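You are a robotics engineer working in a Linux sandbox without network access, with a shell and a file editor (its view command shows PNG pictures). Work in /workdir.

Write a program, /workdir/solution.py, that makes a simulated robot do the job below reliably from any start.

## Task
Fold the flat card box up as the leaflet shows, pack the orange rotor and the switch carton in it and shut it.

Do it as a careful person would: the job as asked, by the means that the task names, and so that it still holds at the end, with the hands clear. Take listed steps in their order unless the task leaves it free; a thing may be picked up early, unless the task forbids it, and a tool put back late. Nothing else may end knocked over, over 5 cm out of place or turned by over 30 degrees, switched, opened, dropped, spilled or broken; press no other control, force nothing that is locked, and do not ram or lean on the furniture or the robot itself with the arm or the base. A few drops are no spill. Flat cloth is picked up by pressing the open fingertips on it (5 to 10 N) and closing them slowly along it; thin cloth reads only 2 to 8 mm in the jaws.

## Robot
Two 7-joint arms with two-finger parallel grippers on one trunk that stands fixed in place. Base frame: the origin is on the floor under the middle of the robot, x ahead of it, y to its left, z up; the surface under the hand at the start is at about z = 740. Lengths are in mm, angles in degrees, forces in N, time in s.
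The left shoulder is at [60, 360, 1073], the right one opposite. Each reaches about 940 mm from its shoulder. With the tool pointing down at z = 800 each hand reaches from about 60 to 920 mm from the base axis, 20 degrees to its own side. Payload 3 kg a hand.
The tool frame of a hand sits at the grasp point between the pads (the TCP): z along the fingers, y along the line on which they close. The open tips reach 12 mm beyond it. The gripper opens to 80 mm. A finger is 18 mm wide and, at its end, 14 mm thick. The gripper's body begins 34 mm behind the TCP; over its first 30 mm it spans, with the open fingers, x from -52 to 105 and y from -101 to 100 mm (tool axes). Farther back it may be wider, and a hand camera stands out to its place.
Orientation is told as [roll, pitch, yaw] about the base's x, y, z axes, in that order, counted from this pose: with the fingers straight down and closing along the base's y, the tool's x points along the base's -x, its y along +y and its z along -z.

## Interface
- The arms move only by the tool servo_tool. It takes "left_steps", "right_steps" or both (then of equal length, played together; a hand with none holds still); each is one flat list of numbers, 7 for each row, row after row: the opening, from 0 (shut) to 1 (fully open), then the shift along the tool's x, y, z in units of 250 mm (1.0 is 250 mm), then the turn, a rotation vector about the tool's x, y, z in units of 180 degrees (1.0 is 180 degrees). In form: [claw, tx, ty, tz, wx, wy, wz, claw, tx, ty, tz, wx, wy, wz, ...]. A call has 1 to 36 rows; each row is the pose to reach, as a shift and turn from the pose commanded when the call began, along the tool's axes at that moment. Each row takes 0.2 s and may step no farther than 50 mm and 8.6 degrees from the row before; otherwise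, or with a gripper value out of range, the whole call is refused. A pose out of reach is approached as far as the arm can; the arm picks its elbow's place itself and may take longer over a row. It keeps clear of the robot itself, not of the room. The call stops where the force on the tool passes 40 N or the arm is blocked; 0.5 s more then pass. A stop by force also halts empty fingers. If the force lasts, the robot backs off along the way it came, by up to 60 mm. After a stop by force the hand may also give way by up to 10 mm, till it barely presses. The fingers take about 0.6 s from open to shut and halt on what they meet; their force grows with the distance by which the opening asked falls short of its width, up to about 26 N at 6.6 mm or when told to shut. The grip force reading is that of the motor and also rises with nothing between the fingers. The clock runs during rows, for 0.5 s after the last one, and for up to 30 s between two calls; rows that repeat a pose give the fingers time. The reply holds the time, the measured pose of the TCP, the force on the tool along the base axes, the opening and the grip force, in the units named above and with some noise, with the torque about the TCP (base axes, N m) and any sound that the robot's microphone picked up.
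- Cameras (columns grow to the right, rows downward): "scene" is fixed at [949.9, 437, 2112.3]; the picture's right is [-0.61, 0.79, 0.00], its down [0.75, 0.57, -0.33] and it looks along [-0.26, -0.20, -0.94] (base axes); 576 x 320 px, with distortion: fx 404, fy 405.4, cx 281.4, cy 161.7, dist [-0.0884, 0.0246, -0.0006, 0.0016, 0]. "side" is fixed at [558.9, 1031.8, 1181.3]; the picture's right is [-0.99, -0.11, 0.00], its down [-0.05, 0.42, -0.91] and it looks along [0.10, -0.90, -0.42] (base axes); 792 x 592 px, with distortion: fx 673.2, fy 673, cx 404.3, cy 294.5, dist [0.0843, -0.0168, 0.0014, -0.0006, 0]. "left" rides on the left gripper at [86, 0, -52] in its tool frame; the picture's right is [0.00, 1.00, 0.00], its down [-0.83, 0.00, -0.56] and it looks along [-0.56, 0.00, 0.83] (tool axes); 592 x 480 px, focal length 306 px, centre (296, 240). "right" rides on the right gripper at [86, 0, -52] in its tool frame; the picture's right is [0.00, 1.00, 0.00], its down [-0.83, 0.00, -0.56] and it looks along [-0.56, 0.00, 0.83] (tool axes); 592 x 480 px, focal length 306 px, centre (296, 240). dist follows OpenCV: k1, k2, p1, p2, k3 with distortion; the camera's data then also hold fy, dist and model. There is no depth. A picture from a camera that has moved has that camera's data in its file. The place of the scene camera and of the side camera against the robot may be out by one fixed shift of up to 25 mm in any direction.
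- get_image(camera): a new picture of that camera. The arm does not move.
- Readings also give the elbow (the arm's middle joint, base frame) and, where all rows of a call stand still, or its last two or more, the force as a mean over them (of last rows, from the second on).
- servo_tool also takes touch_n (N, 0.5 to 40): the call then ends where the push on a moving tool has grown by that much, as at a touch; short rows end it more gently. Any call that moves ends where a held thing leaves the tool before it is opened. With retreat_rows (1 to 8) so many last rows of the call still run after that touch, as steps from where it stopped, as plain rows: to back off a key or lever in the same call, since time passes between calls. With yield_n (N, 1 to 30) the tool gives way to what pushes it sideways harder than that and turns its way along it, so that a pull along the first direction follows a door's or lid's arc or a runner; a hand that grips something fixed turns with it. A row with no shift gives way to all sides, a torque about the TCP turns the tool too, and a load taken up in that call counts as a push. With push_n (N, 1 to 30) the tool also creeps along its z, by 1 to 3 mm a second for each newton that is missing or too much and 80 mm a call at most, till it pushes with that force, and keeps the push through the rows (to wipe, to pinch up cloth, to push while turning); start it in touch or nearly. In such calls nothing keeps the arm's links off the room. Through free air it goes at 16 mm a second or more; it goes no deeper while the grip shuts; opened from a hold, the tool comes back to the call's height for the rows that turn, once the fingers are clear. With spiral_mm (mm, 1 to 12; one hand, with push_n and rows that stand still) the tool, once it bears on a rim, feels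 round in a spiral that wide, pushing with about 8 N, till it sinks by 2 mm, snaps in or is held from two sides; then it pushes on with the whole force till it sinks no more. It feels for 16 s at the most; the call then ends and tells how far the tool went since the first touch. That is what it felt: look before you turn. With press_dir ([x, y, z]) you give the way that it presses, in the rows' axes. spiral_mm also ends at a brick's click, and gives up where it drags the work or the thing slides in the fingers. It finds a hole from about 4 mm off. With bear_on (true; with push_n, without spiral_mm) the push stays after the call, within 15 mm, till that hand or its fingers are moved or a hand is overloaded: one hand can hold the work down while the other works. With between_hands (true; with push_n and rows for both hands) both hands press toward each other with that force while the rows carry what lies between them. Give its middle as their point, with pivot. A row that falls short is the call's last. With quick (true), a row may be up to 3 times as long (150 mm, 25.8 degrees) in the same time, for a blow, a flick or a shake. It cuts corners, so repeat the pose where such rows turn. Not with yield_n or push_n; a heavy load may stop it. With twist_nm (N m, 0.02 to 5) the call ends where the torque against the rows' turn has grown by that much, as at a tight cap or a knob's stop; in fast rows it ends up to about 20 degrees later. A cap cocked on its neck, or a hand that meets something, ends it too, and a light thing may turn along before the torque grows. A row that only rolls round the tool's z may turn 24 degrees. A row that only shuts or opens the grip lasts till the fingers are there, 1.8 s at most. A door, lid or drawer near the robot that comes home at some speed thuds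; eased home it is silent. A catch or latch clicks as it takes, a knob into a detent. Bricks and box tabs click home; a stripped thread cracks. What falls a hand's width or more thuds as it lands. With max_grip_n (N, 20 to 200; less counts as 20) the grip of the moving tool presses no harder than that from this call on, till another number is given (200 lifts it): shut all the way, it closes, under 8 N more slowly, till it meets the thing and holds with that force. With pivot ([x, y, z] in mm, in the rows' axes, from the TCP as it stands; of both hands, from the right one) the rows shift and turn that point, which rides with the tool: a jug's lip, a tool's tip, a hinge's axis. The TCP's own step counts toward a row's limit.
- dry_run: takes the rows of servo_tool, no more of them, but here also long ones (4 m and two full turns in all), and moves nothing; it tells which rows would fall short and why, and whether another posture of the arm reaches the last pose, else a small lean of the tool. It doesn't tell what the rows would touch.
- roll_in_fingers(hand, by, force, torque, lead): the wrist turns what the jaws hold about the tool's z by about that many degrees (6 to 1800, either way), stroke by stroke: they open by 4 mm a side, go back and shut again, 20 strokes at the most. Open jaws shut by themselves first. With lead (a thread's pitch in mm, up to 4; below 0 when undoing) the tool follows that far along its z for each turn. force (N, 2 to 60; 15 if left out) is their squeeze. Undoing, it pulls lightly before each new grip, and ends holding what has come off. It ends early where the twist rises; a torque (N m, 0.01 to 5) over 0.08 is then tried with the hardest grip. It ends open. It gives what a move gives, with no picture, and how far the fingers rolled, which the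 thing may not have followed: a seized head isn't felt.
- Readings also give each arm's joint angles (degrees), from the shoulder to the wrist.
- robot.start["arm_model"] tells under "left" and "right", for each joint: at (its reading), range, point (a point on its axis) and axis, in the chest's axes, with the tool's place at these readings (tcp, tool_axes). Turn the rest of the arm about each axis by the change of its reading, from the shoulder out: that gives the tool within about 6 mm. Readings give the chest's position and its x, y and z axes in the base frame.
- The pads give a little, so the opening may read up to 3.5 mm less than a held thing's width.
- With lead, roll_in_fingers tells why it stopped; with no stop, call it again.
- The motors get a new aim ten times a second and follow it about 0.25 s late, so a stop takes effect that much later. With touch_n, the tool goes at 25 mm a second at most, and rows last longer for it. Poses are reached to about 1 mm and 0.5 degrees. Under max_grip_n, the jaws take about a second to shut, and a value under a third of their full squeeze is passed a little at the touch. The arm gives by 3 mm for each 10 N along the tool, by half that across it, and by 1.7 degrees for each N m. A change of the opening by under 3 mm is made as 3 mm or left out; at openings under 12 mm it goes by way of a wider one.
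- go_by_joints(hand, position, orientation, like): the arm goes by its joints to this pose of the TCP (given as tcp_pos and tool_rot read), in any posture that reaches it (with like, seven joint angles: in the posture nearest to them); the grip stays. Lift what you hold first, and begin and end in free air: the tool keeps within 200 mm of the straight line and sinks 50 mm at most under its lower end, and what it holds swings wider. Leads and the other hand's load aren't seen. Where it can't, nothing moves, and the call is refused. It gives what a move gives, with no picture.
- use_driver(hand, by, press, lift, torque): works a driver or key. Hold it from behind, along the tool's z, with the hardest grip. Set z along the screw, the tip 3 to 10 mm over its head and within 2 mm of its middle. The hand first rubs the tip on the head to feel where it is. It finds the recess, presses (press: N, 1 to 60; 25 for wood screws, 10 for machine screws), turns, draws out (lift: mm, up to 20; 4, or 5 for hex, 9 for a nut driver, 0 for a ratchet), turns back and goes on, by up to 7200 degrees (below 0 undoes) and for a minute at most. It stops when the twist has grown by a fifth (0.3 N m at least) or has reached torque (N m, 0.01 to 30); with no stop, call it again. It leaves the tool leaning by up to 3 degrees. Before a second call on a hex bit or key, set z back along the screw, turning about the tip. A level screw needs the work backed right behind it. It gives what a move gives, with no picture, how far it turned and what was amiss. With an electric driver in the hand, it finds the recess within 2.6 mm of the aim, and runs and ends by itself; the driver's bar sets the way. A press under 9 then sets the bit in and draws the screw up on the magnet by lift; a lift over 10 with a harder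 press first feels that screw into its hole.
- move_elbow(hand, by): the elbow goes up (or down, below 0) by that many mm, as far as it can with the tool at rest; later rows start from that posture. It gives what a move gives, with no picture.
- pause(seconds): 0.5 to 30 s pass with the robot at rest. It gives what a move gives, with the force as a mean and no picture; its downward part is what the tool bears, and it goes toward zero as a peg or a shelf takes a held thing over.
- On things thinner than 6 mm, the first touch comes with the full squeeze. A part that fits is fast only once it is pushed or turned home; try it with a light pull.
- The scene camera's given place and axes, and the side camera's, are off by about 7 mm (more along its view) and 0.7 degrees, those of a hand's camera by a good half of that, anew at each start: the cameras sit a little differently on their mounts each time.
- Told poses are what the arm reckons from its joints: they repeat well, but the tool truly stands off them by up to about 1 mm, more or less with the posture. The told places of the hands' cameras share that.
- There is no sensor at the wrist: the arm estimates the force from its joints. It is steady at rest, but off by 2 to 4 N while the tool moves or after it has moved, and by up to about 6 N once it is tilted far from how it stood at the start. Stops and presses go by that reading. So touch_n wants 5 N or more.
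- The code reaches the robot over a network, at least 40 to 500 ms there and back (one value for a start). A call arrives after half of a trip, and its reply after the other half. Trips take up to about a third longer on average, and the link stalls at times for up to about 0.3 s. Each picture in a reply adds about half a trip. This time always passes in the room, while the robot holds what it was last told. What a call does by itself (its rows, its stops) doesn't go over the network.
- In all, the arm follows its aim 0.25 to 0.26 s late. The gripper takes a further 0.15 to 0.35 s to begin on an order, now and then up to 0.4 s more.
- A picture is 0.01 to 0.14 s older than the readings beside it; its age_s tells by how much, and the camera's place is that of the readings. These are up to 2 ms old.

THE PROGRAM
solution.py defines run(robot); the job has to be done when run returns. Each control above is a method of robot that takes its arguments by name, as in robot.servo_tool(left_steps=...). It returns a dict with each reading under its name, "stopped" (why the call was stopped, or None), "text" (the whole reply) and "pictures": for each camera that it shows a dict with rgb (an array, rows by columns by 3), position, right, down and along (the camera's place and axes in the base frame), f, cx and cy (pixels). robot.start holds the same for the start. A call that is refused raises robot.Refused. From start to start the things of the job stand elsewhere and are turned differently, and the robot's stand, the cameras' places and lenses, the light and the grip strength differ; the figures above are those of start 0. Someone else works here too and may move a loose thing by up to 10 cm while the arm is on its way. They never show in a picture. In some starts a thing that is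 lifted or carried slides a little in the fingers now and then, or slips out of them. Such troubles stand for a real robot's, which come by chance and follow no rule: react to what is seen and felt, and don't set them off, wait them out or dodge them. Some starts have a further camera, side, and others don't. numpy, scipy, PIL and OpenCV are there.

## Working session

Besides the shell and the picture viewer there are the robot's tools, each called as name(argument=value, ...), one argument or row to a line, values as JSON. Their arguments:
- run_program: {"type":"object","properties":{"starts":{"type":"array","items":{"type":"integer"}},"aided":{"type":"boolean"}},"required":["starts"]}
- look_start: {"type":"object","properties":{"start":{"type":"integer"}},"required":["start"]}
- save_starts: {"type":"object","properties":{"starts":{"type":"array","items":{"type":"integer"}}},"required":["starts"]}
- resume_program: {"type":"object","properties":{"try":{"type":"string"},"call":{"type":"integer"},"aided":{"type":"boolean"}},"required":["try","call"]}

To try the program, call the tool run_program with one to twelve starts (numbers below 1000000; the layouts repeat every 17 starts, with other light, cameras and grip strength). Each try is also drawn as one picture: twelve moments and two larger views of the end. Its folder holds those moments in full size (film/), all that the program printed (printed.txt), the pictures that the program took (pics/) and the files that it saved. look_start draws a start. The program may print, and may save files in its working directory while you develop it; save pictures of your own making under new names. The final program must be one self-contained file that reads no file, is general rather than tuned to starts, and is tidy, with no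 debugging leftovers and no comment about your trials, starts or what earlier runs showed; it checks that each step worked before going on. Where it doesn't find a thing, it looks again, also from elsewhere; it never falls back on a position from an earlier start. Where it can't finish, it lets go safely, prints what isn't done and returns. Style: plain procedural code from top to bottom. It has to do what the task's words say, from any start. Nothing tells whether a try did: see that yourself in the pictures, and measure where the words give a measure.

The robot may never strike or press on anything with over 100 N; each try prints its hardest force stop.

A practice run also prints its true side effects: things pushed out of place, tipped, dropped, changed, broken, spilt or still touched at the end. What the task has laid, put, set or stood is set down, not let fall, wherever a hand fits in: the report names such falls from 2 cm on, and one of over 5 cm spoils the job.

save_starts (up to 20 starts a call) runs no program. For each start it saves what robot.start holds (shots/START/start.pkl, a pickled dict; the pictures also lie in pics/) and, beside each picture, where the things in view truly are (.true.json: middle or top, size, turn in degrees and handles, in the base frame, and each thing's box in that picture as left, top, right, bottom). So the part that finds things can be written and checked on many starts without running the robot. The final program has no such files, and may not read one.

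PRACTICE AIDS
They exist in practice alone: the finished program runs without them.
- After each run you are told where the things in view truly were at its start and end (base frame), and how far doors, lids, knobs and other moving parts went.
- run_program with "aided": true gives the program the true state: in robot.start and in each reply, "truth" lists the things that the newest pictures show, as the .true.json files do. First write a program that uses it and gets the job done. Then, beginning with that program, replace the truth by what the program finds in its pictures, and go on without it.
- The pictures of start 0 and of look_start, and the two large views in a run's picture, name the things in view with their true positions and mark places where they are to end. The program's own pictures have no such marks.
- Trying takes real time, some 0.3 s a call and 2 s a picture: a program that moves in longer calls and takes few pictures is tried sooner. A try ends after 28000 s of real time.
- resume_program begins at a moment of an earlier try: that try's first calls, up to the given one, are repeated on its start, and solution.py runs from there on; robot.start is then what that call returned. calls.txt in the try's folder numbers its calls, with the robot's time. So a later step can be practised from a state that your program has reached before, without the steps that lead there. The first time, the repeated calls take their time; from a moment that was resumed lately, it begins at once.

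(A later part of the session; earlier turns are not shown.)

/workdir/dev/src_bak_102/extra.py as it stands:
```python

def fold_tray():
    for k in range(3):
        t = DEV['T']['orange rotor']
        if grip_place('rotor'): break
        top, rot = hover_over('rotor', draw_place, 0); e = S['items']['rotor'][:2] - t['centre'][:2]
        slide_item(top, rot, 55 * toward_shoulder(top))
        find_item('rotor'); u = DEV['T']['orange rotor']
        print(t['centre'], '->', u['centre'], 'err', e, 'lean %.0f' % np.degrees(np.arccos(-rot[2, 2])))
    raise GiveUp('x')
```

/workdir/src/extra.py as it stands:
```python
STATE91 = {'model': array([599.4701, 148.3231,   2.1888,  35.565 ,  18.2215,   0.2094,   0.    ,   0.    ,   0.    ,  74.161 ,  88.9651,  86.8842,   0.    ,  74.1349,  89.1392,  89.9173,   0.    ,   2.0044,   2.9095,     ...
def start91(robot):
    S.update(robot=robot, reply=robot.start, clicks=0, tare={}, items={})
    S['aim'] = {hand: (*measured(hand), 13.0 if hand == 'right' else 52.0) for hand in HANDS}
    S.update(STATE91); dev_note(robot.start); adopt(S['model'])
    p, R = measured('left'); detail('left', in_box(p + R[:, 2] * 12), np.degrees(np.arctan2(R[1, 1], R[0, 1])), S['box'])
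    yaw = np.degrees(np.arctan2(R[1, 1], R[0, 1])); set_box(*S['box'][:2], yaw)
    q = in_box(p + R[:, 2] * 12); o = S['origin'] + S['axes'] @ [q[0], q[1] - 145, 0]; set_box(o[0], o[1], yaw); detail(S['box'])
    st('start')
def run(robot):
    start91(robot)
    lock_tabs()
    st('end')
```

```bash
cd /workdir; dev/RR 123_start91 3 70 130 | sed -E 's/L\([-0-9 ]+\) //'; dev/RR 124_start81 3 70 130 | sed -E 's/L\([-0-9 ]+\) //'
```

```text
start R 0 -81 13.4 F 0 1 4 w14 | 1 0 y2 Ns=88 Fs=88 NF=90 NB=88 FB=92 fw=90 wt=61 iw=113
z15 w13.0 R 0 -81 14.4 F 0 0 1 w13 | 0 0 y2 iw=114
z15 w7.5 R 0 -81 14.3 F 0 0 1 w9 | 0 2 y2 iw=118
z4 w7.5 R 0 -81 13.9 F -4 -4 20 w9 | 0 2 y2 
z1 w13.0 R 1 -79 11.9 F -2 -3 22 w13 | 1 3 y2 wt=69 iw=110
z0 w13.0 R 1 -79 11.9 F -2 -3 22 w13 | 1 3 y2 
z2 w7.0 R 2 -79 11.9 F -2 -2 20 w9 | 1 4 y2 wt=70
z0 w13.0 R 2 -79 11.9 F -2 -2 21 w13 | 1 4 y2 
z2 w6.0 R 2 -79 11.9 F 0 1 17 w9 | 1 4 y2 wt=71 iw=109
 >> heard: click, click
z0 w13.0 R 2 -78 10.8 F 0 1 19 w13 | 1 4 y2 wt=80 iw=99
z9 w13.2 R 0 -80 11.0 F 2 2 6 w13 | 0 3 y2 
z15 w16.0 R -1 -81 14.8 F 0 1 1 w16 | 0 3 y2 
z-1 w16.0 R 1 -78 10.7 F -5 -3 23 w16 | 0 4 y2 Ns=89 Fs=89 NF=90 wt=82 iw=97
end R 0 -81 15.4 F 0 0 1 w70 | 0 3 y2 NF=90
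start R 1 -79 16.4 F -3 1 6 w18 | 1 0 y2 Ns=89 Fs=89 NF=90 FF=90 NB=89 FB=89 fw=90 wt=80 iw=87
z15 w13.0 R 0 -79 16.5 F -2 3 10 w18 | 1 0 y2 wt=78 iw=90
z15 w7.5 R 0 -82 16.2 F -3 -2 11 w10 | 0 1 y2 fw=90 wt=69 iw=109
 >> heard: click, click
z4 w7.5 R 1 -81 10.9 F -4 0 21 w9 | 1 2 y2 wt=80 iw=101
z9 w9.4 R 1 -82 10.6 F -2 2 10 w9 | 1 2 y2 wt=82 iw=99
z15 w16.0 R -1 -83 11.8 F -2 1 0 w15 | 0 2 y2 fw=90 iw=97
z-1 w16.0 R 0 -80 9.8 F -11 -5 29 w15 | 0 2 y2 fw=90 wt=90 iw=90
end R -1 -83 12.6 F -1 0 1 w70 | 0 2 y2 fw=90
```

```bash
cd /workdir; rm src/extra.py; ./mk vision final; diff solution.py dev/final_107.py; cp solution.py dev/final_125.py; cp -r src dev/src_bak_125
```

```text
1002,1007d1001
<     def work_down(width):
<         """Shutting the jaws under the press draws the tabs over their slots; opening them lets the wall sink."""
<         for z, jaws in ((4, width), (1, 13), (0, 13), (2, 7), (0, 13), (2, 6), (0, 13)):
<             if S['clicks'] < 2:
<                 at(z, jaws)
< 
1009,1023c1003,1014
<         if S['clicks'] >= 2:
<             break
<         at(z, 13)
<         at(z, width)
<         try:
<             if opening('right') < 12:
<                 work_down(width)
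<         except Trouble as trouble:
<             print('pressing the tabs in: %s' % trouble)
<     if S['clicks']:     # the tabs click before they are all the way in
<         at(9, opening('right'))
<         at(15, 16)
<         tare('right')
<         at(-1, 16)
<         bear('right', 31)
---
>         if S['clicks'] < 2:
>             at(z, 13)
>             at(z, width)
>         for z, jaws in ((4, width), (0, width), (1, 13), (-1, 13)):
>             if S['clicks'] < 2 and (opening('right') < 12 or z < 4 and measured('right')[0][2] < TABLE + 25):
>                 try:
>                     at(z, jaws)
>                 except Trouble:     # the tabs stand on the floor, beside their slots
>                     break
>     if S['clicks'] >= 2:
>         for z, jaws in ((9, opening('right')), (15, 16), (-1, 16)):
>             at(z, jaws)
```

run_program(
  starts=[102,103,104,105,106,107,108,109,110,112,113,114],
)

```text
start 102: the program ran to its end; ended at 820 s after 488 calls; force stops 0; side effects: none; picture: runs/125_start102/film.png
truly, at the start (base frame, mm): flat card box middle [639.0, 216.0, 741.0], turned 23.0 degrees; orange rotor middle [727.0, -183.0, 749.0], turned 5.0 degrees; flat card box inside top [639.0, 217.0, 743.0], turned 23.0 degrees; switch carton middle [779.0, -59.0, 749.0], turned 52.0 degrees; flat card box left back ear middle [487.0, 273.0, 741.0], turned to 0.0 degrees (shut 90.0, open 0.0); flat card box left lid wing middle [453.0, 381.0, 741.0], turned to 0.0 degrees (shut 90.0, open 0.0); flat card box left side middle [530.0, 170.0, 741.0], turned to 0.0 degrees (shut 90.0, open 0.0); flat card box back wall middle [595.0, 320.0, 741.0], turned to -0.0 degrees (shut 90.0, open 0.0); flat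 card box lid middle [553.0, 420.0, 741.0], turned to -0.0 degrees (shut 90.0, open 0.0); flat card box left front ear middle [574.0, 66.0, 741.0], turned to -0.0 degrees (shut 90.0, open 0.0); flat card box lid flap middle [513.0, 515.0, 741.0], turned to 0.0 degrees (shut 90.0, open 0.0); flat card box right back ear middle [704.0, 365.0, 741.0], turned to 0.0 degrees (shut 90.0, open 0.0); flat card box right lid wing middle [651.0, 465.0, 741.0], turned to 0.0 degrees (shut 90.0, open 0.0); flat card box front wall middle [683.0, 111.0, 741.0], turned to -0.0 degrees (shut 90.0, open 0.0); flat card box right side middle [748.0, 262.0, 741.0], turned to -0.0 degrees (shut 90.0, open 0.0); flat card box wall top middle [695.0, 84.0, 741.0], turned to -0.0 degrees (shut 90.0, open 0.0)
truly, at the end (base frame, mm): flat card box middle [589.0, 91.0, 741.0], turned 0.0 degrees; orange rotor middle [626.0, 120.0, 752.0], turned 45.0 degrees; flat card box inside top [589.0, 93.0, 743.0], turned 0.0 degrees; switch carton middle [549.0, 65.0, 752.0], turned 90.0 degrees; flat card box wall top middle [589.0, 8.0, 795.0], turned to 89.2 degrees (shut 90.0, open 0.0); flat card box lid flap middle [589.0, 16.0, 775.0], turned to 88.1 degrees (shut 90.0, open 0.0); flat card box front wall middle [589.0, 4.0, 768.0], turned to 89.5 degrees (shut 90.0, open 0.0); flat card box inner wall middle [589.0, 12.0, 768.0], turned to 90.0 degrees (shut 90.0, open 0.0); flat card box right front ear middle [651.0, 8.0, 768.0], turned to 89.6 degrees (shut 90.0, open 0.0); flat card box left front ear middle [526.0, 8.0, 768.0], turned to 89.6 degrees (shut 90.0, open 0.0); flat card box lid middle [589.0, 99.0, 796.0], turned to 91.4 degrees (shut 90.0, open 0.0); flat card box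 right lid wing middle [675.0, 95.0, 775.0], turned to 90.3 degrees (shut 90.0, open 0.0); flat card box left lid wing middle [501.0, 95.0, 775.0], turned to 88.5 degrees (shut 90.0, open 0.0); flat card box right side middle [680.0, 91.0, 768.0], turned to 89.2 degrees (shut 90.0, open 0.0); flat card box left side middle [497.0, 91.0, 768.0], turned to 89.2 degrees (shut 90.0, open 0.0); flat card box back wall middle [588.0, 179.0, 768.0], turned to 87.5 degrees (shut 90.0, open 0.0)
truly, parts that move: flat card box left back ear turns from 90 (shut) to 0 (open) degrees: 0 at the start, -1.8 to 170.8 on the way, 89.4 at the end; flat card box left lid wing turns from 90 (shut) to 0 (open) degrees: 0 at the start, -1.3 to 166.9 on the way, 88.5 at the end; flat card box left side turns from 90 (shut) to 0 (open) degrees: 0 at the start, -1.3 to 135.8 on the way, 89.2 at the end; flat card box back wall turns from 90 (shut) to 0 (open) degrees: -0 at the start, -0.2 to 90.5 on the way, 87.5 at the end; flat card box lid turns from 90 (shut) to 0 (open) degrees: -0 at the start, -1.4 to 91.4 on the way, 91.4 at the end; flat card box left front ear turns from 90 (shut) to 0 (open) degrees: -0 at the start, -1.8 to 161.6 on the way, 89.6 at the end; flat card box lid flap turns from 90 (shut) to 0 (open) degrees: 0 at the start, 0 to 108.3 on the way, 88.1 at the end; flat card box right back ear turns from 90 (shut) to 0 (open) degrees: 0 at the start, -0.5 to 167.9 on the way, 89.4 at the end
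packing the rotor: the rotor is not in the fingers
The box is folded, packed and shut.

start 103: the program ran to its end; ended at 794 s after 440 calls; force stops 0; side effects: none; picture: runs/125_start103/film.png
truly, at the start (base frame, mm): flat card box middle [599.0, 76.0, 741.0], turned 0.0 degrees; orange rotor middle [602.0, -228.0, 749.0], turned -91.0 degrees; flat card box inside top [599.0, 77.0, 743.0], turned 0.0 degrees; switch carton middle [424.0, -190.0, 749.0], turned -151.0 degrees; flat card box back wall middle [600.0, 189.0, 741.0], turned to -0.0 degrees (shut 90.0, open 0.0); flat card box right back ear middle [718.0, 188.0, 741.0], turned to 0.0 degrees (shut 90.0, open 0.0); flat card box lid middle [600.0, 297.0, 741.0], turned to 0.0 degrees (shut 90.0, open 0.0); flat card box right side middle [717.0, 75.0, 741.0], turned to 0.0 degrees (shut 90.0, open 0.0); flat card box left back ear middle [482.0, 189.0, 741.0], turned to 0.0 degrees (shut 90.0, open 0.0); flat card box right lid wing middle [708.0, 300.0, 741.0], turned to 0.0 degrees (shut 90.0, open 0.0); flat card box left side middle [481.0, 76.0, 741.0], turned to 0.0 degrees (shut 90.0, open 0.0); flat card box left lid wing middle [493.0, 301.0, 741.0], turned to 0.0 degrees (shut 90.0, open 0.0); leaflet middle [882.0, 253.0, 873.0], turned -81.0 degrees; flat card box inner wall middle [598.0, -97.0, 741.0], turned to -0.0 degrees (shut 90.0, open 0.0); flat card box left front ear middle [481.0, -36.0, 741.0], turned to -0.0 degrees (shut 90.0, open 0.0); flat card box front wall middle [599.0, -38.0, 741.0], turned to -0.0 degrees (shut 90.0, open 0.0)
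truly, at the end (base frame, mm): flat card box middle [457.0, 180.0, 741.0], turned 0.0 degrees; orange rotor middle [495.0, 206.0, 752.0], turned -47.0 degrees; flat card box inside top [457.0, 181.0, 743.0], turned 0.0 degrees; switch carton middle [417.0, 153.0, 752.0], turned -90.0 degrees; flat card box wall top middle [458.0, 96.0, 795.0], turned to 89.7 degrees (shut 90.0, open 0.0); flat card box lid flap middle [458.0, 104.0, 773.0], turned to 87.7 degrees (shut 90.0, open 0.0); flat card box front wall middle [458.0, 93.0, 768.0], turned to 89.5 degrees (shut 90.0, open 0.0); flat card box inner wall middle [458.0, 100.0, 768.0], turned to 89.5 degrees (shut 90.0, open 0.0); flat card box right front ear middle [520.0, 97.0, 768.0], turned to 89.6 degrees (shut 90.0, open 0.0); flat card box left front ear middle [395.0, 96.0, 768.0], turned to 89.6 degrees (shut 90.0, open 0.0); flat card box lid middle [457.0, 187.0, 795.0], turned to 92.0 degrees (shut 90.0, open 0.0); flat card box right lid wing middle [544.0, 184.0, 774.0], turned to 90.2 degrees (shut 90.0, open 0.0); flat card box left lid wing middle [370.0, 183.0, 774.0], turned to 89.0 degrees (shut 90.0, open 0.0); flat card box right side middle [549.0, 180.0, 768.0], turned to 89.2 degrees (shut 90.0, open 0.0); flat card box left side middle [365.0, 179.0, 768.0], turned to 89.2 degrees (shut 90.0, open 0.0); flat card box back wall middle [457.0, 267.0, 768.0], turned to 87.7 degrees (shut 90.0, open 0.0)
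truly, parts that move: flat card box back wall turns from 90 (shut) to 0 (open) degrees: -0 at the start, -0.1 to 90.5 on the way, 87.7 at the end; flat card box right back ear turns from 90 (shut) to 0 (open) degrees: 0 at the start, -0.6 to 168 on the way, 89.7 at the end; flat card box lid turns from 90 (shut) to 0 (open) degrees: 0 at the start, -1.5 to 92 on the way, 92 at the end; flat card box right side turns from 90 (shut) to 0 (open) degrees: 0 at the start, 0 to 134.7 on the way, 89.2 at the end; flat card box left back ear turns from 90 (shut) to 0 (open) degrees: 0 at the start, -2.5 to 172 on the way, 89.7 at the end; flat card box right lid wing turns from 90 (shut) to 0 (open) degrees: 0 at the start, 0 to 170 on the way, 90.2 at the end; flat card box left side turns from 90 (shut) to 0 (open) degrees: 0 at the start, 0 to 136.4 on the way, 89.2 at the end; flat card box left lid wing turns from 90 (shut) to 0 (open) degrees: 0 at the start, 0 to 167.5 on the way, 89 at the end
The box is folded, packed and shut.

start 104: the program ran to its end; ended at 941 s after 472 calls; force stops 0; side effects: none; picture: runs/125_start104/film.png
truly, at the start (base frame, mm): flat card box middle [634.0, 163.0, 741.0], turned -19.0 degrees; orange rotor middle [766.0, -55.0, 749.0], turned -87.0 degrees; flat card box inside top [635.0, 164.0, 743.0], turned -19.0 degrees; switch carton middle [793.0, -183.0, 749.0], turned 155.0 degrees; flat card box left back ear middle [561.0, 308.0, 741.0], turned to 0.0 degrees (shut 90.0, open 0.0); flat card box inner wall middle [577.0, 0.0, 741.0], turned to -0.0 degrees (shut 90.0, open 0.0); flat card box left side middle [523.0, 202.0, 741.0], turned to 0.0 degrees (shut 90.0, open 0.0); flat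 card box back wall middle [672.0, 269.0, 741.0], turned to -0.0 degrees (shut 90.0, open 0.0); flat card box left lid wing middle [608.0, 410.0, 741.0], turned to 0.0 degrees (shut 90.0, open 0.0); flat card box right front ear middle [708.0, 17.0, 741.0], turned to -0.0 degrees (shut 90.0, open 0.0); flat card box wall top middle [587.0, 28.0, 741.0], turned to -0.0 degrees (shut 90.0, open 0.0); flat card box lid middle [708.0, 371.0, 741.0], turned to 0.0 degrees (shut 90.0, open 0.0); flat card box front wall middle [597.0, 56.0, 741.0], turned to -0.0 degrees (shut 90.0, open 0.0); flat card box left front ear middle [486.0, 96.0, 741.0], turned to -0.0 degrees (shut 90.0, open 0.0); flat card box right back ear middle [783.0, 229.0, 741.0], turned to 0.0 degrees (shut 90.0, open 0.0); flat card box right side middle [746.0, 123.0, 741.0], turned to 0.0 degrees (shut 90.0, open 0.0)
truly, at the end (base frame, mm): flat card box middle [546.0, 133.0, 741.0], turned 1.0 degrees; orange rotor middle [585.0, 163.0, 753.0], turned -44.0 degrees; flat card box inside top [546.0, 135.0, 743.0], turned 1.0 degrees; switch carton middle [508.0, 107.0, 752.0], turned -88.0 degrees; flat card box wall top middle [547.0, 50.0, 795.0], turned to 89.1 degrees (shut 90.0, open 0.0); flat card box lid flap middle [547.0, 58.0, 773.0], turned to 87.5 degrees (shut 90.0, open 0.0); flat card box front wall middle [547.0, 46.0, 768.0], turned to 89.5 degrees (shut 90.0, open 0.0); flat card box inner wall middle [547.0, 54.0, 769.0], turned to 90.2 degrees (shut 90.0, open 0.0); flat card box right front ear middle [610.0, 51.0, 768.0], turned to 89.6 degrees (shut 90.0, open 0.0); flat card box left front ear middle [485.0, 49.0, 768.0], turned to 89.6 degrees (shut 90.0, open 0.0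); flat card box lid middle [546.0, 140.0, 795.0], turned to 92.2 degrees (shut 90.0, open 0.0); flat card box right lid wing middle [633.0, 138.0, 774.0], turned to 89.5 degrees (shut 90.0, open 0.0); flat card box left lid wing middle [459.0, 136.0, 774.0], turned to 89.4 degrees (shut 90.0, open 0.0); flat card box right side middle [638.0, 135.0, 768.0], turned to 89.3 degrees (shut 90.0, open 0.0); flat card box left side middle [454.0, 132.0, 768.0], turned to 89.3 degrees (shut 90.0, open 0.0); flat card box back wall middle [545.0, 221.0, 768.0], turned to 87.6 degrees (shut 90.0, open 0.0)
truly, parts that move: flat card box left back ear turns from 90 (shut) to 0 (open) degrees: 0 at the start, -0.5 to 168 on the way, 89.5 at the end; flat card box inner wall turns from 90 (shut) to 0 (open) degrees: -0 at the start, -0 to 108 on the way, 90.2 at the end; flat card box left side turns from 90 (shut) to 0 (open) degrees: 0 at the start, -0.8 to 134.6 on the way, 89.3 at the end; flat card box back wall turns from 90 (shut) to 0 (open) degrees: -0 at the start, -0.3 to 90.5 on the way, 87.6 at the end; flat card box left lid wing turns from 90 (shut) to 0 (open) degrees: 0 at the start, -0.1 to 167 on the way, 89.4 at the end; flat card box right front ear turns from 90 (shut) to 0 (open) degrees: -0 at the start, -0.8 to 163.7 on the way, 89.6 at the end; flat card box wall top turns from 90 (shut) to 0 (open) degrees: -0 at the start, -0.2 to 98.3 on the way, 89.1 at the end; flat card box lid turns from 90 (shut) to 0 (open) degrees: 0 at the start, -1 to 92.2 on the way, 92.2 at the end
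The box is folded, packed and shut.

start 105: the program ran to its end; ended at 981 s after 515 calls; force stops 0; side effects: none; picture: runs/125_start105/film.png
truly, at the start (base frame, mm): flat card box middle [665.0, 266.0, 741.0], turned -4.0 degrees; orange rotor middle [864.0, -49.0, 749.0], turned -44.0 degrees; flat card box inside top [665.0, 267.0, 743.0], turned -4.0 degrees; switch carton middle [631.0, -103.0, 749.0], turned 140.0 degrees; flat card box left side middle [547.0, 275.0, 741.0], turned to 0.0 degrees (shut 90.0, open 0.0); flat card box left back ear middle [555.0, 387.0, 741.0], turned to 0.0 degrees (shut 90.0, open 0.0); flat card box inner wall middle [651.0, 93.0, 741.0], turned to -0.0 degrees (shut 90.0, open 0.0); flat card box left front ear middle [538.0, 162.0, 741.0], turned to -0.0 degrees (shut 90.0, open 0.0); flat card box left lid wing middle [574.0, 498.0, 741.0], turned to 0.0 degrees (shut 90.0, open 0.0); flat card box back wall middle [673.0, 379.0, 741.0], turned to -0.0 degrees (shut 90.0, open 0.0); flat card box wall top middle [654.0, 123.0, 741.0], turned to -0.0 degrees (shut 90.0, open 0.0); flat card box front wall middle [656.0, 153.0, 741.0], turned to -0.0 degrees (shut 90.0, open 0.0); flat card box lid middle [681.0, 486.0, 741.0], turned to 0.0 degrees (shut 90.0, open 0.0); flat card box right front ear middle [774.0, 144.0, 741.0], turned to -0.0 degrees (shut 90.0, open 0.0); flat card box right back ear middle [791.0, 369.0, 741.0], turned to 0.0 degrees (shut 90.0, open 0.0); flat card box right side middle [782.0, 257.0, 741.0], turned to 0.0 degrees (shut 90.0, open 0.0)
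truly, at the end (base frame, mm): flat card box middle [596.0, 87.0, 741.0], turned 0.0 degrees; orange rotor middle [634.0, 115.0, 752.0], turned 45.0 degrees; flat card box inside top [596.0, 88.0, 743.0], turned 0.0 degrees; switch carton middle [557.0, 60.0, 752.0], turned -90.0 degrees; flat card box wall top middle [596.0, 3.0, 795.0], turned to 89.0 degrees (shut 90.0, open 0.0); flat card box lid flap middle [596.0, 12.0, 772.0], turned to 87.3 degrees (shut 90.0, open 0.0); flat card box front wall middle [596.0, 0.0, 768.0], turned to 89.5 degrees (shut 90.0, open 0.0); flat card box inner wall middle [596.0, 7.0, 769.0], turned to 90.3 degrees (shut 90.0, open 0.0); flat card box left front ear middle [534.0, 3.0, 768.0], turned to 89.6 degrees (shut 90.0, open 0.0); flat card box right front ear middle [659.0, 3.0, 768.0], turned to 89.6 degrees (shut 90.0, open 0.0); flat card box lid middle [596.0, 94.0, 794.0], turned to 92.4 degrees (shut 90.0, open 0.0); flat card box right lid wing middle [683.0, 91.0, 774.0], turned to 90.2 degrees (shut 90.0, open 0.0); flat card box left lid wing middle [508.0, 90.0, 774.0], turned to 88.4 degrees (shut 90.0, open 0.0); flat card box left side middle [504.0, 87.0, 768.0], turned to 89.3 degrees (shut 90.0, open 0.0); flat card box right side middle [688.0, 87.0, 768.0], turned to 89.3 degrees (shut 90.0, open 0.0); flat card box back wall middle [596.0, 174.0, 768.0], turned to 87.6 degrees (shut 90.0, open 0.0)
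truly, parts that move: flat card box left side turns from 90 (shut) to 0 (open) degrees: 0 at the start, -0.2 to 136.8 on the way, 89.3 at the end; flat card box left back ear turns from 90 (shut) to 0 (open) degrees: 0 at the start, -3.1 to 168.7 on the way, 89.5 at the end; flat card box inner wall turns from 90 (shut) to 0 (open) degrees: -0 at the start, -0 to 107.6 on the way, 90.3 at the end; flat card box left front ear turns from 90 (shut) to 0 (open) degrees: -0 at the start, -3 to 164.7 on the way, 89.6 at the end; flat card box left lid wing turns from 90 (shut) to 0 (open) degrees: 0 at the start, -0.1 to 165.2 on the way, 88.4 at the end; flat card box back wall turns from 90 (shut) to 0 (open) degrees: -0 at the start, -0.6 to 90.5 on the way, 87.6 at the end; flat card box wall top turns from 90 (shut) to 0 (open) degrees: -0 at the start, -0.2 to 98 on the way, 89 at the end; flat card box front wall turns from 90 (shut) to 0 (open) degrees: -0 at the start, -0 to 90.5 on the way, 89.5 at the end
The box is folded, packed and shut.

start 106: the program ran to its end; ended at 859 s after 473 calls; force stops 1, the hardest at 40 N; side effects: none; picture: runs/125_start106/film.png
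truly, at the start (base frame, mm): flat card box middle [605.0, 74.0, 741.0], turned -17.0 degrees; orange rotor middle [829.0, -150.0, 749.0], turned 31.0 degrees; flat card box inside top [606.0, 76.0, 743.0], turned -17.0 degrees; switch carton middle [594.0, -194.0, 749.0], turned -22.0 degrees; flat card box left lid wing middle [567.0, 320.0, 741.0], turned to 0.0 degrees (shut 90.0, open 0.0); flat card box left back ear middle [525.0, 216.0, 741.0], turned to 0.0 degrees (shut 90.0, open 0.0); flat card box lid middle [669.0, 286.0, 741.0], turned to 0.0 degrees (shut 90.0, open 0.0); flat card box back wall middle [638.0, 182.0, 741.0], turned to -0.0 degrees (shut 90.0, open 0.0); flat card box left side middle [492.0, 108.0, 741.0], turned to 0.0 degrees (shut 90.0, open 0.0); flat card box lid flap middle [700.0, 385.0, 741.0], turned to 0.0 degrees (shut 90.0, open 0.0); flat card box right lid wing middle [773.0, 258.0, 741.0], turned to 0.0 degrees (shut 90.0, open 0.0); flat card box right back ear middle [751.0, 147.0, 741.0], turned to 0.0 degrees (shut 90.0, open 0.0); flat card box inner wall middle [555.0, -91.0, 741.0], turned to -0.0 degrees (shut 90.0, open 0.0); flat card box wall top middle [564.0, -63.0, 741.0], turned to -0.0 degrees (shut 90.0, open 0.0); flat card box front wall middle [572.0, -34.0, 741.0], turned to -0.0 degrees (shut 90.0, open 0.0); flat card box right front ear middle [685.0, -68.0, 741.0], turned to -0.0 degrees (shut 90.0, open 0.0)
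truly, at the end (base frame, mm): flat card box middle [497.0, 163.0, 741.0], turned 2.0 degrees; orange rotor middle [527.0, 194.0, 752.0], turned 140.0 degrees; flat card box inside top [497.0, 165.0, 743.0], turned 2.0 degrees; switch carton middle [459.0, 136.0, 752.0], turned 93.0 degrees; flat card box wall top middle [500.0, 80.0, 794.0], turned to 90.7 degrees (shut 90.0, open 0.0); flat card box lid flap middle [500.0, 88.0, 772.0], turned to 87.4 degrees (shut 90.0, open 0.0); flat card box front wall middle [500.0, 76.0, 768.0], turned to 89.5 degrees (shut 90.0, open 0.0); flat card box inner wall middle [500.0, 84.0, 768.0], turned to 88.5 degrees (shut 90.0, open 0.0); flat card box right front ear middle [563.0, 82.0, 768.0], turned to 89.6 degrees (shut 90.0, open 0.0); flat card box left front ear middle [438.0, 77.0, 768.0], turned to 89.6 degrees (shut 90.0, open 0.0); flat card box lid middle [497.0, 170.0, 794.0], turned to 92.3 degrees (shut 90.0, open 0.0); flat card box right lid wing middle [584.0, 170.0, 774.0], turned to 89.7 degrees (shut 90.0, open 0.0); flat card box left lid wing middle [409.0, 163.0, 774.0], turned to 88.3 degrees (shut 90.0, open 0.0); flat card box right side middle [589.0, 167.0, 768.0], turned to 89.3 degrees (shut 90.0, open 0.0); flat card box left side middle [405.0, 160.0, 768.0], turned to 89.3 degrees (shut 90.0, open 0.0); flat card box back wall middle [494.0, 251.0, 768.0], turned to 87.9 degrees (shut 90.0, open 0.0)
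truly, parts that move: flat card box left lid wing turns from 90 (shut) to 0 (open) degrees: 0 at the start, -0.8 to 165.8 on the way, 88.3 at the end; flat card box left back ear turns from 90 (shut) to 0 (open) degrees: 0 at the start, -2.6 to 167.8 on the way, 89.7 at the end; flat card box lid turns from 90 (shut) to 0 (open) degrees: 0 at the start, -1.4 to 92.3 on the way, 92.3 at the end; flat card box back wall turns from 90 (shut) to 0 (open) degrees: -0 at the start, -0.2 to 90.5 on the way, 87.9 at the end; flat card box left side turns from 90 (shut) to 0 (open) degrees: 0 at the start, -1.6 to 136.4 on the way, 89.3 at the end; flat card box lid flap turns from 90 (shut) to 0 (open) degrees: 0 at the start, 0 to 113.4 on the way, 87.4 at the end; flat card box right lid wing turns from 90 (shut) to 0 (open) degrees: 0 at the start, 0 to 169.2 on the way, 89.7 at the end; flat card box right back ear turns from 90 (shut) to 0 (open) degrees: 0 at the start, -0.8 to 168.1 on the way, 89.7 at the end
The box is folded, packed and shut.

start 107: the program ran to its end; ended at 830 s after 493 calls; force stops 0; side effects: none; picture: runs/125_start107/film.png
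truly, at the start (base frame, mm): flat card box middle [746.0, 295.0, 741.0], turned 17.0 degrees; orange rotor middle [747.0, -68.0, 749.0], turned -125.0 degrees; flat card box inside top [745.0, 297.0, 743.0], turned 17.0 degrees; switch carton middle [609.0, -36.0, 749.0], turned -30.0 degrees; flat card box left back ear middle [600.0, 368.0, 741.0], turned to 0.0 degrees (shut 90.0, open 0.0); flat card box left lid wing middle [577.0, 478.0, 741.0], turned to 0.0 degrees (shut 90.0, open 0.0); flat card box left side middle [633.0, 260.0, 741.0], turned to 0.0 degrees (shut 90.0, open 0.0); flat card box back wall middle [713.0, 403.0, 741.0], turned to -0.0 degrees (shut 90.0, open 0.0); flat card box lid middle [681.0, 507.0, 741.0], turned to 0.0 degrees (shut 90.0, open 0.0); flat card box left front ear middle [666.0, 153.0, 741.0], turned to -0.0 degrees (shut 90.0, open 0.0); flat card box lid flap middle [651.0, 605.0, 741.0], turned to 0.0 degrees (shut 90.0, open 0.0); flat card box front wall middle [779.0, 187.0, 741.0], turned to -0.0 degrees (shut 90.0, open 0.0); flat card box right back ear middle [826.0, 437.0, 741.0], turned to 0.0 degrees (shut 90.0, open 0.0); flat card box right lid wing middle [783.0, 541.0, 741.0], turned to 0.0 degrees (shut 90.0, open 0.0); flat card box inner wall middle [796.0, 130.0, 741.0], turned to -0.0 degrees (shut 90.0, open 0.0); flat card box wall top middle [788.0, 158.0, 741.0], turned to -0.0 degrees (shut 90.0, open 0.0)
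truly, at the end (base frame, mm): flat card box middle [596.0, 85.0, 741.0], turned 1.0 degrees; orange rotor middle [633.0, 117.0, 752.0], turned -44.0 degrees; flat card box inside top [596.0, 87.0, 743.0], turned 1.0 degrees; switch carton middle [556.0, 61.0, 752.0], turned 91.0 degrees; flat card box wall top middle [596.0, 2.0, 795.0], turned to 87.6 degrees (shut 90.0, open 0.0); flat card box lid flap middle [596.0, 10.0, 775.0], turned to 88.1 degrees (shut 90.0, open 0.0); flat card box front wall middle [596.0, -2.0, 768.0], turned to 89.5 degrees (shut 90.0, open 0.0); flat card box inner wall middle [596.0, 5.0, 769.0], turned to 91.6 degrees (shut 90.0, open 0.0); flat card box left front ear middle [534.0, 1.0, 768.0], turned to 89.6 degrees (shut 90.0, open 0.0); flat card box right front ear middle [659.0, 2.0, 768.0], turned to 89.6 degrees (shut 90.0, open 0.0); flat card box lid middle [596.0, 92.0, 796.0], turned to 91.5 degrees (shut 90.0, open 0.0); flat card box left lid wing middle [508.0, 88.0, 775.0], turned to 87.9 degrees (shut 90.0, open 0.0); flat card box right lid wing middle [683.0, 89.0, 775.0], turned to 89.1 degrees (shut 90.0, open 0.0); flat card box left side middle [504.0, 84.0, 768.0], turned to 89.2 degrees (shut 90.0, open 0.0); flat card box right side middle [688.0, 86.0, 768.0], turned to 89.2 degrees (shut 90.0, open 0.0); flat card box back wall middle [595.0, 173.0, 768.0], turned to 87.6 degrees (shut 90.0, open 0.0)
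truly, parts that move: flat card box left back ear turns from 90 (shut) to 0 (open) degrees: 0 at the start, -1.6 to 167.8 on the way, 89.4 at the end; flat card box left lid wing turns from 90 (shut) to 0 (open) degrees: 0 at the start, -0.1 to 165.7 on the way, 87.9 at the end; flat card box left side turns from 90 (shut) to 0 (open) degrees: 0 at the start, -0.6 to 135.6 on the way, 89.2 at the end; flat card box back wall turns from 90 (shut) to 0 (open) degrees: -0 at the start, -0.2 to 90.5 on the way, 87.6 at the end; flat card box lid turns from 90 (shut) to 0 (open) degrees: 0 at the start, -1 to 91.5 on the way, 91.5 at the end; flat card box left front ear turns from 90 (shut) to 0 (open) degrees: -0 at the start, -1.5 to 165.1 on the way, 89.6 at the end; flat card box lid flap turns from 90 (shut) to 0 (open) degrees: 0 at the start, 0 to 113.9 on the way, 88.1 at the end; flat card box front wall turns from 90 (shut) to 0 (open) degrees: -0 at the start, -0 to 90.6 on the way, 89.5 at the end
The box is folded, packed and shut.

start 108: the program ran to its end; ended at 895 s after 481 calls; force stops 1, the hardest at 42 N; side effects: none; picture: runs/125_start108/film.png
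truly, at the start (base frame, mm): flat card box middle [696.0, 204.0, 741.0], turned 1.0 degrees; orange rotor middle [760.0, -114.0, 749.0], turned -116.0 degrees; flat card box inside top [696.0, 206.0, 743.0], turned 1.0 degrees; switch carton middle [602.0, -73.0, 749.0], turned -101.0 degrees; flat card box left back ear middle [577.0, 314.0, 741.0], turned to 0.0 degrees (shut 90.0, open 0.0); flat card box back wall middle [695.0, 317.0, 741.0], turned to -0.0 degrees (shut 90.0, open 0.0); flat card box left lid wing middle [585.0, 427.0, 741.0], turned to 0.0 degrees (shut 90.0, open 0.0); flat card box left side middle [578.0, 202.0, 741.0], turned to 0.0 degrees (shut 90.0, open 0.0); flat card box lid middle [693.0, 425.0, 741.0], turned to 0.0 degrees (shut 90.0, open 0.0); flat card box right back ear middle [813.0, 318.0, 741.0], turned to 0.0 degrees (shut 90.0, open 0.0); flat card box inner wall middle [699.0, 31.0, 741.0], turned to -0.0 degrees (shut 90.0, open 0.0); flat card box right lid wing middle [800.0, 430.0, 741.0], turned to 0.0 degrees (shut 90.0, open 0.0); flat card box lid flap middle [691.0, 529.0, 741.0], turned to 0.0 degrees (shut 90.0, open 0.0); flat card box left front ear middle [580.0, 89.0, 741.0], turned to -0.0 degrees (shut 90.0, open 0.0); flat card box right side middle [815.0, 206.0, 741.0], turned to 0.0 degrees (shut 90.0, open 0.0); flat card box wall top middle [699.0, 61.0, 741.0], turned to -0.0 degrees (shut 90.0, open 0.0)
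truly, at the end (base frame, mm): flat card box middle [591.0, 88.0, 741.0], turned 0.0 degrees; orange rotor middle [629.0, 118.0, 752.0], turned -45.0 degrees; flat card box inside top [591.0, 90.0, 743.0], turned 0.0 degrees; switch carton middle [552.0, 63.0, 752.0], turned -91.0 degrees; flat card box wall top middle [591.0, 5.0, 795.0], turned to 88.5 degrees (shut 90.0, open 0.0); flat card box lid flap middle [591.0, 13.0, 773.0], turned to 87.5 degrees (shut 90.0, open 0.0); flat card box front wall middle [591.0, 1.0, 768.0], turned to 89.5 degrees (shut 90.0, open 0.0); flat card box inner wall middle [591.0, 9.0, 769.0], turned to 90.8 degrees (shut 90.0, open 0.0); flat card box right front ear middle [654.0, 5.0, 768.0], turned to 89.6 degrees (shut 90.0, open 0.0); flat card box left front ear middle [529.0, 5.0, 768.0], turned to 89.6 degrees (shut 90.0, open 0.0); flat card box lid middle [591.0, 95.0, 795.0], turned to 92.2 degrees (shut 90.0, open 0.0); flat card box right lid wing middle [678.0, 92.0, 774.0], turned to 90.0 degrees (shut 90.0, open 0.0); flat card box left lid wing middle [504.0, 92.0, 774.0], turned to 89.7 degrees (shut 90.0, open 0.0); flat card box right side middle [683.0, 88.0, 768.0], turned to 89.3 degrees (shut 90.0, open 0.0); flat card box left side middle [500.0, 89.0, 768.0], turned to 89.3 degrees (shut 90.0, open 0.0); flat card box back wall middle [592.0, 176.0, 768.0], turned to 87.6 degrees (shut 90.0, open 0.0)
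truly, parts that move: flat card box left back ear turns from 90 (shut) to 0 (open) degrees: 0 at the start, -2.2 to 168.4 on the way, 89.5 at the end; flat card box back wall turns from 90 (shut) to 0 (open) degrees: -0 at the start, -0.2 to 90.5 on the way, 87.6 at the end; flat card box left lid wing turns from 90 (shut) to 0 (open) degrees: 0 at the start, -0.8 to 166.8 on the way, 89.7 at the end; flat card box left side turns from 90 (shut) to 0 (open) degrees: 0 at the start, -0.7 to 136.1 on the way, 89.3 at the end; flat card box lid turns from 90 (shut) to 0 (open) degrees: 0 at the start, -1 to 92.2 on the way, 92.2 at the end; flat card box right back ear turns from 90 (shut) to 0 (open) degrees: 0 at the start, -0.2 to 168.2 on the way, 89.5 at the end; flat card box inner wall turns from 90 (shut) to 0 (open) degrees: -0 at the start, -0 to 108.5 on the way, 90.8 at the end; flat card box right lid wing turns from 90 (shut) to 0 (open) degrees: 0 at the start, 0 to 168.5 on the way, 90 at the end
pressing the tabs in: stopped in row 3 (right hand): the force on the tool passed its limit at 42 N
The box is folded, packed and shut.

start 109: the program ran to its end; ended at 766 s after 458 calls; force stops 0; side effects: none; picture: runs/125_start109/film.png
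truly, at the start (base frame, mm): flat card box middle [670.0, 100.0, 741.0], turned 1.0 degrees; orange rotor middle [851.0, -262.0, 749.0], turned 47.0 degrees; flat card box inside top [670.0, 102.0, 743.0], turned 1.0 degrees; switch carton middle [685.0, -197.0, 749.0], turned -79.0 degrees; flat card box left back ear middle [551.0, 212.0, 741.0], turned to 0.0 degrees (shut 90.0, open 0.0); flat card box left side middle [552.0, 99.0, 741.0], turned to 0.0 degrees (shut 90.0, open 0.0); flat card box left lid wing middle [560.0, 324.0, 741.0], turned to 0.0 degrees (shut 90.0, open 0.0); flat card box back wall middle [669.0, 214.0, 741.0], turned to -0.0 degrees (shut 90.0, open 0.0); flat card box lid middle [668.0, 322.0, 741.0], turned to 0.0 degrees (shut 90.0, open 0.0); flat card box left front ear middle [554.0, -13.0, 741.0], turned to -0.0 degrees (shut 90.0, open 0.0); flat card box lid flap middle [666.0, 425.0, 741.0], turned to 0.0 degrees (shut 90.0, open 0.0); flat card box front wall middle [672.0, -13.0, 741.0], turned to -0.0 degrees (shut 90.0, open 0.0); flat card box right back ear middle [787.0, 214.0, 741.0], turned to 0.0 degrees (shut 90.0, open 0.0); flat card box right lid wing middle [775.0, 326.0, 741.0], turned to 0.0 degrees (shut 90.0, open 0.0); flat card box inner wall middle [672.0, -72.0, 741.0], turned to -0.0 degrees (shut 90.0, open 0.0); flat card box right side middle [788.0, 102.0, 741.0], turned to 0.0 degrees (shut 90.0, open 0.0)
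truly, at the end (base frame, mm): flat card box middle [592.0, 90.0, 741.0], turned 0.0 degrees; orange rotor middle [630.0, 119.0, 752.0], turned 134.0 degrees; flat card box inside top [592.0, 92.0, 743.0], turned 0.0 degrees; switch carton middle [552.0, 64.0, 752.0], turned -90.0 degrees; flat card box wall top middle [592.0, 6.0, 795.0], turned to 89.0 degrees (shut 90.0, open 0.0); flat card box lid flap middle [592.0, 15.0, 772.0], turned to 87.3 degrees (shut 90.0, open 0.0); flat card box front wall middle [592.0, 3.0, 768.0], turned to 89.5 degrees (shut 90.0, open 0.0); flat card box inner wall middle [592.0, 10.0, 769.0], turned to 90.2 degrees (shut 90.0, open 0.0); flat card box right front ear middle [654.0, 6.0, 768.0], turned to 89.6 degrees (shut 90.0, open 0.0); flat card box left front ear middle [529.0, 7.0, 768.0], turned to 89.6 degrees (shut 90.0, open 0.0); flat card box lid middle [592.0, 97.0, 794.0], turned to 92.4 degrees (shut 90.0, open 0.0); flat card box right lid wing middle [679.0, 93.0, 774.0], turned to 89.3 degrees (shut 90.0, open 0.0); flat card box left lid wing middle [505.0, 94.0, 774.0], turned to 88.6 degrees (shut 90.0, open 0.0); flat card box right side middle [684.0, 90.0, 768.0], turned to 89.3 degrees (shut 90.0, open 0.0); flat card box left side middle [500.0, 90.0, 768.0], turned to 89.3 degrees (shut 90.0, open 0.0); flat card box back wall middle [593.0, 178.0, 768.0], turned to 87.6 degrees (shut 90.0, open 0.0)
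truly, parts that move: flat card box left back ear turns from 90 (shut) to 0 (open) degrees: 0 at the start, -2.3 to 168.9 on the way, 89.5 at the end; flat card box left side turns from 90 (shut) to 0 (open) degrees: 0 at the start, -2.3 to 136.2 on the way, 89.3 at the end; flat card box left lid wing turns from 90 (shut) to 0 (open) degrees: 0 at the start, -0.2 to 167.7 on the way, 88.6 at the end; flat card box back wall turns from 90 (shut) to 0 (open) degrees: -0 at the start, -0.2 to 90.5 on the way, 87.6 at the end; flat card box lid turns from 90 (shut) to 0 (open) degrees: 0 at the start, -1.1 to 92.4 on the way, 92.4 at the end; flat card box left front ear turns from 90 (shut) to 0 (open) degrees: -0 at the start, -2.2 to 161.6 on the way, 89.6 at the end; flat card box lid flap turns from 90 (shut) to 0 (open) degrees: 0 at the start, 0 to 111 on the way, 87.3 at the end; flat card box front wall turns from 90 (shut) to 0 (open) degrees: -0 at the start, -0 to 90.5 on the way, 89.5 at the end
The box is folded, packed and shut.

start 110: the program ran to its end; ended at 788 s after 432 calls; force stops 0; side effects: none; picture: runs/125_start110/film.png
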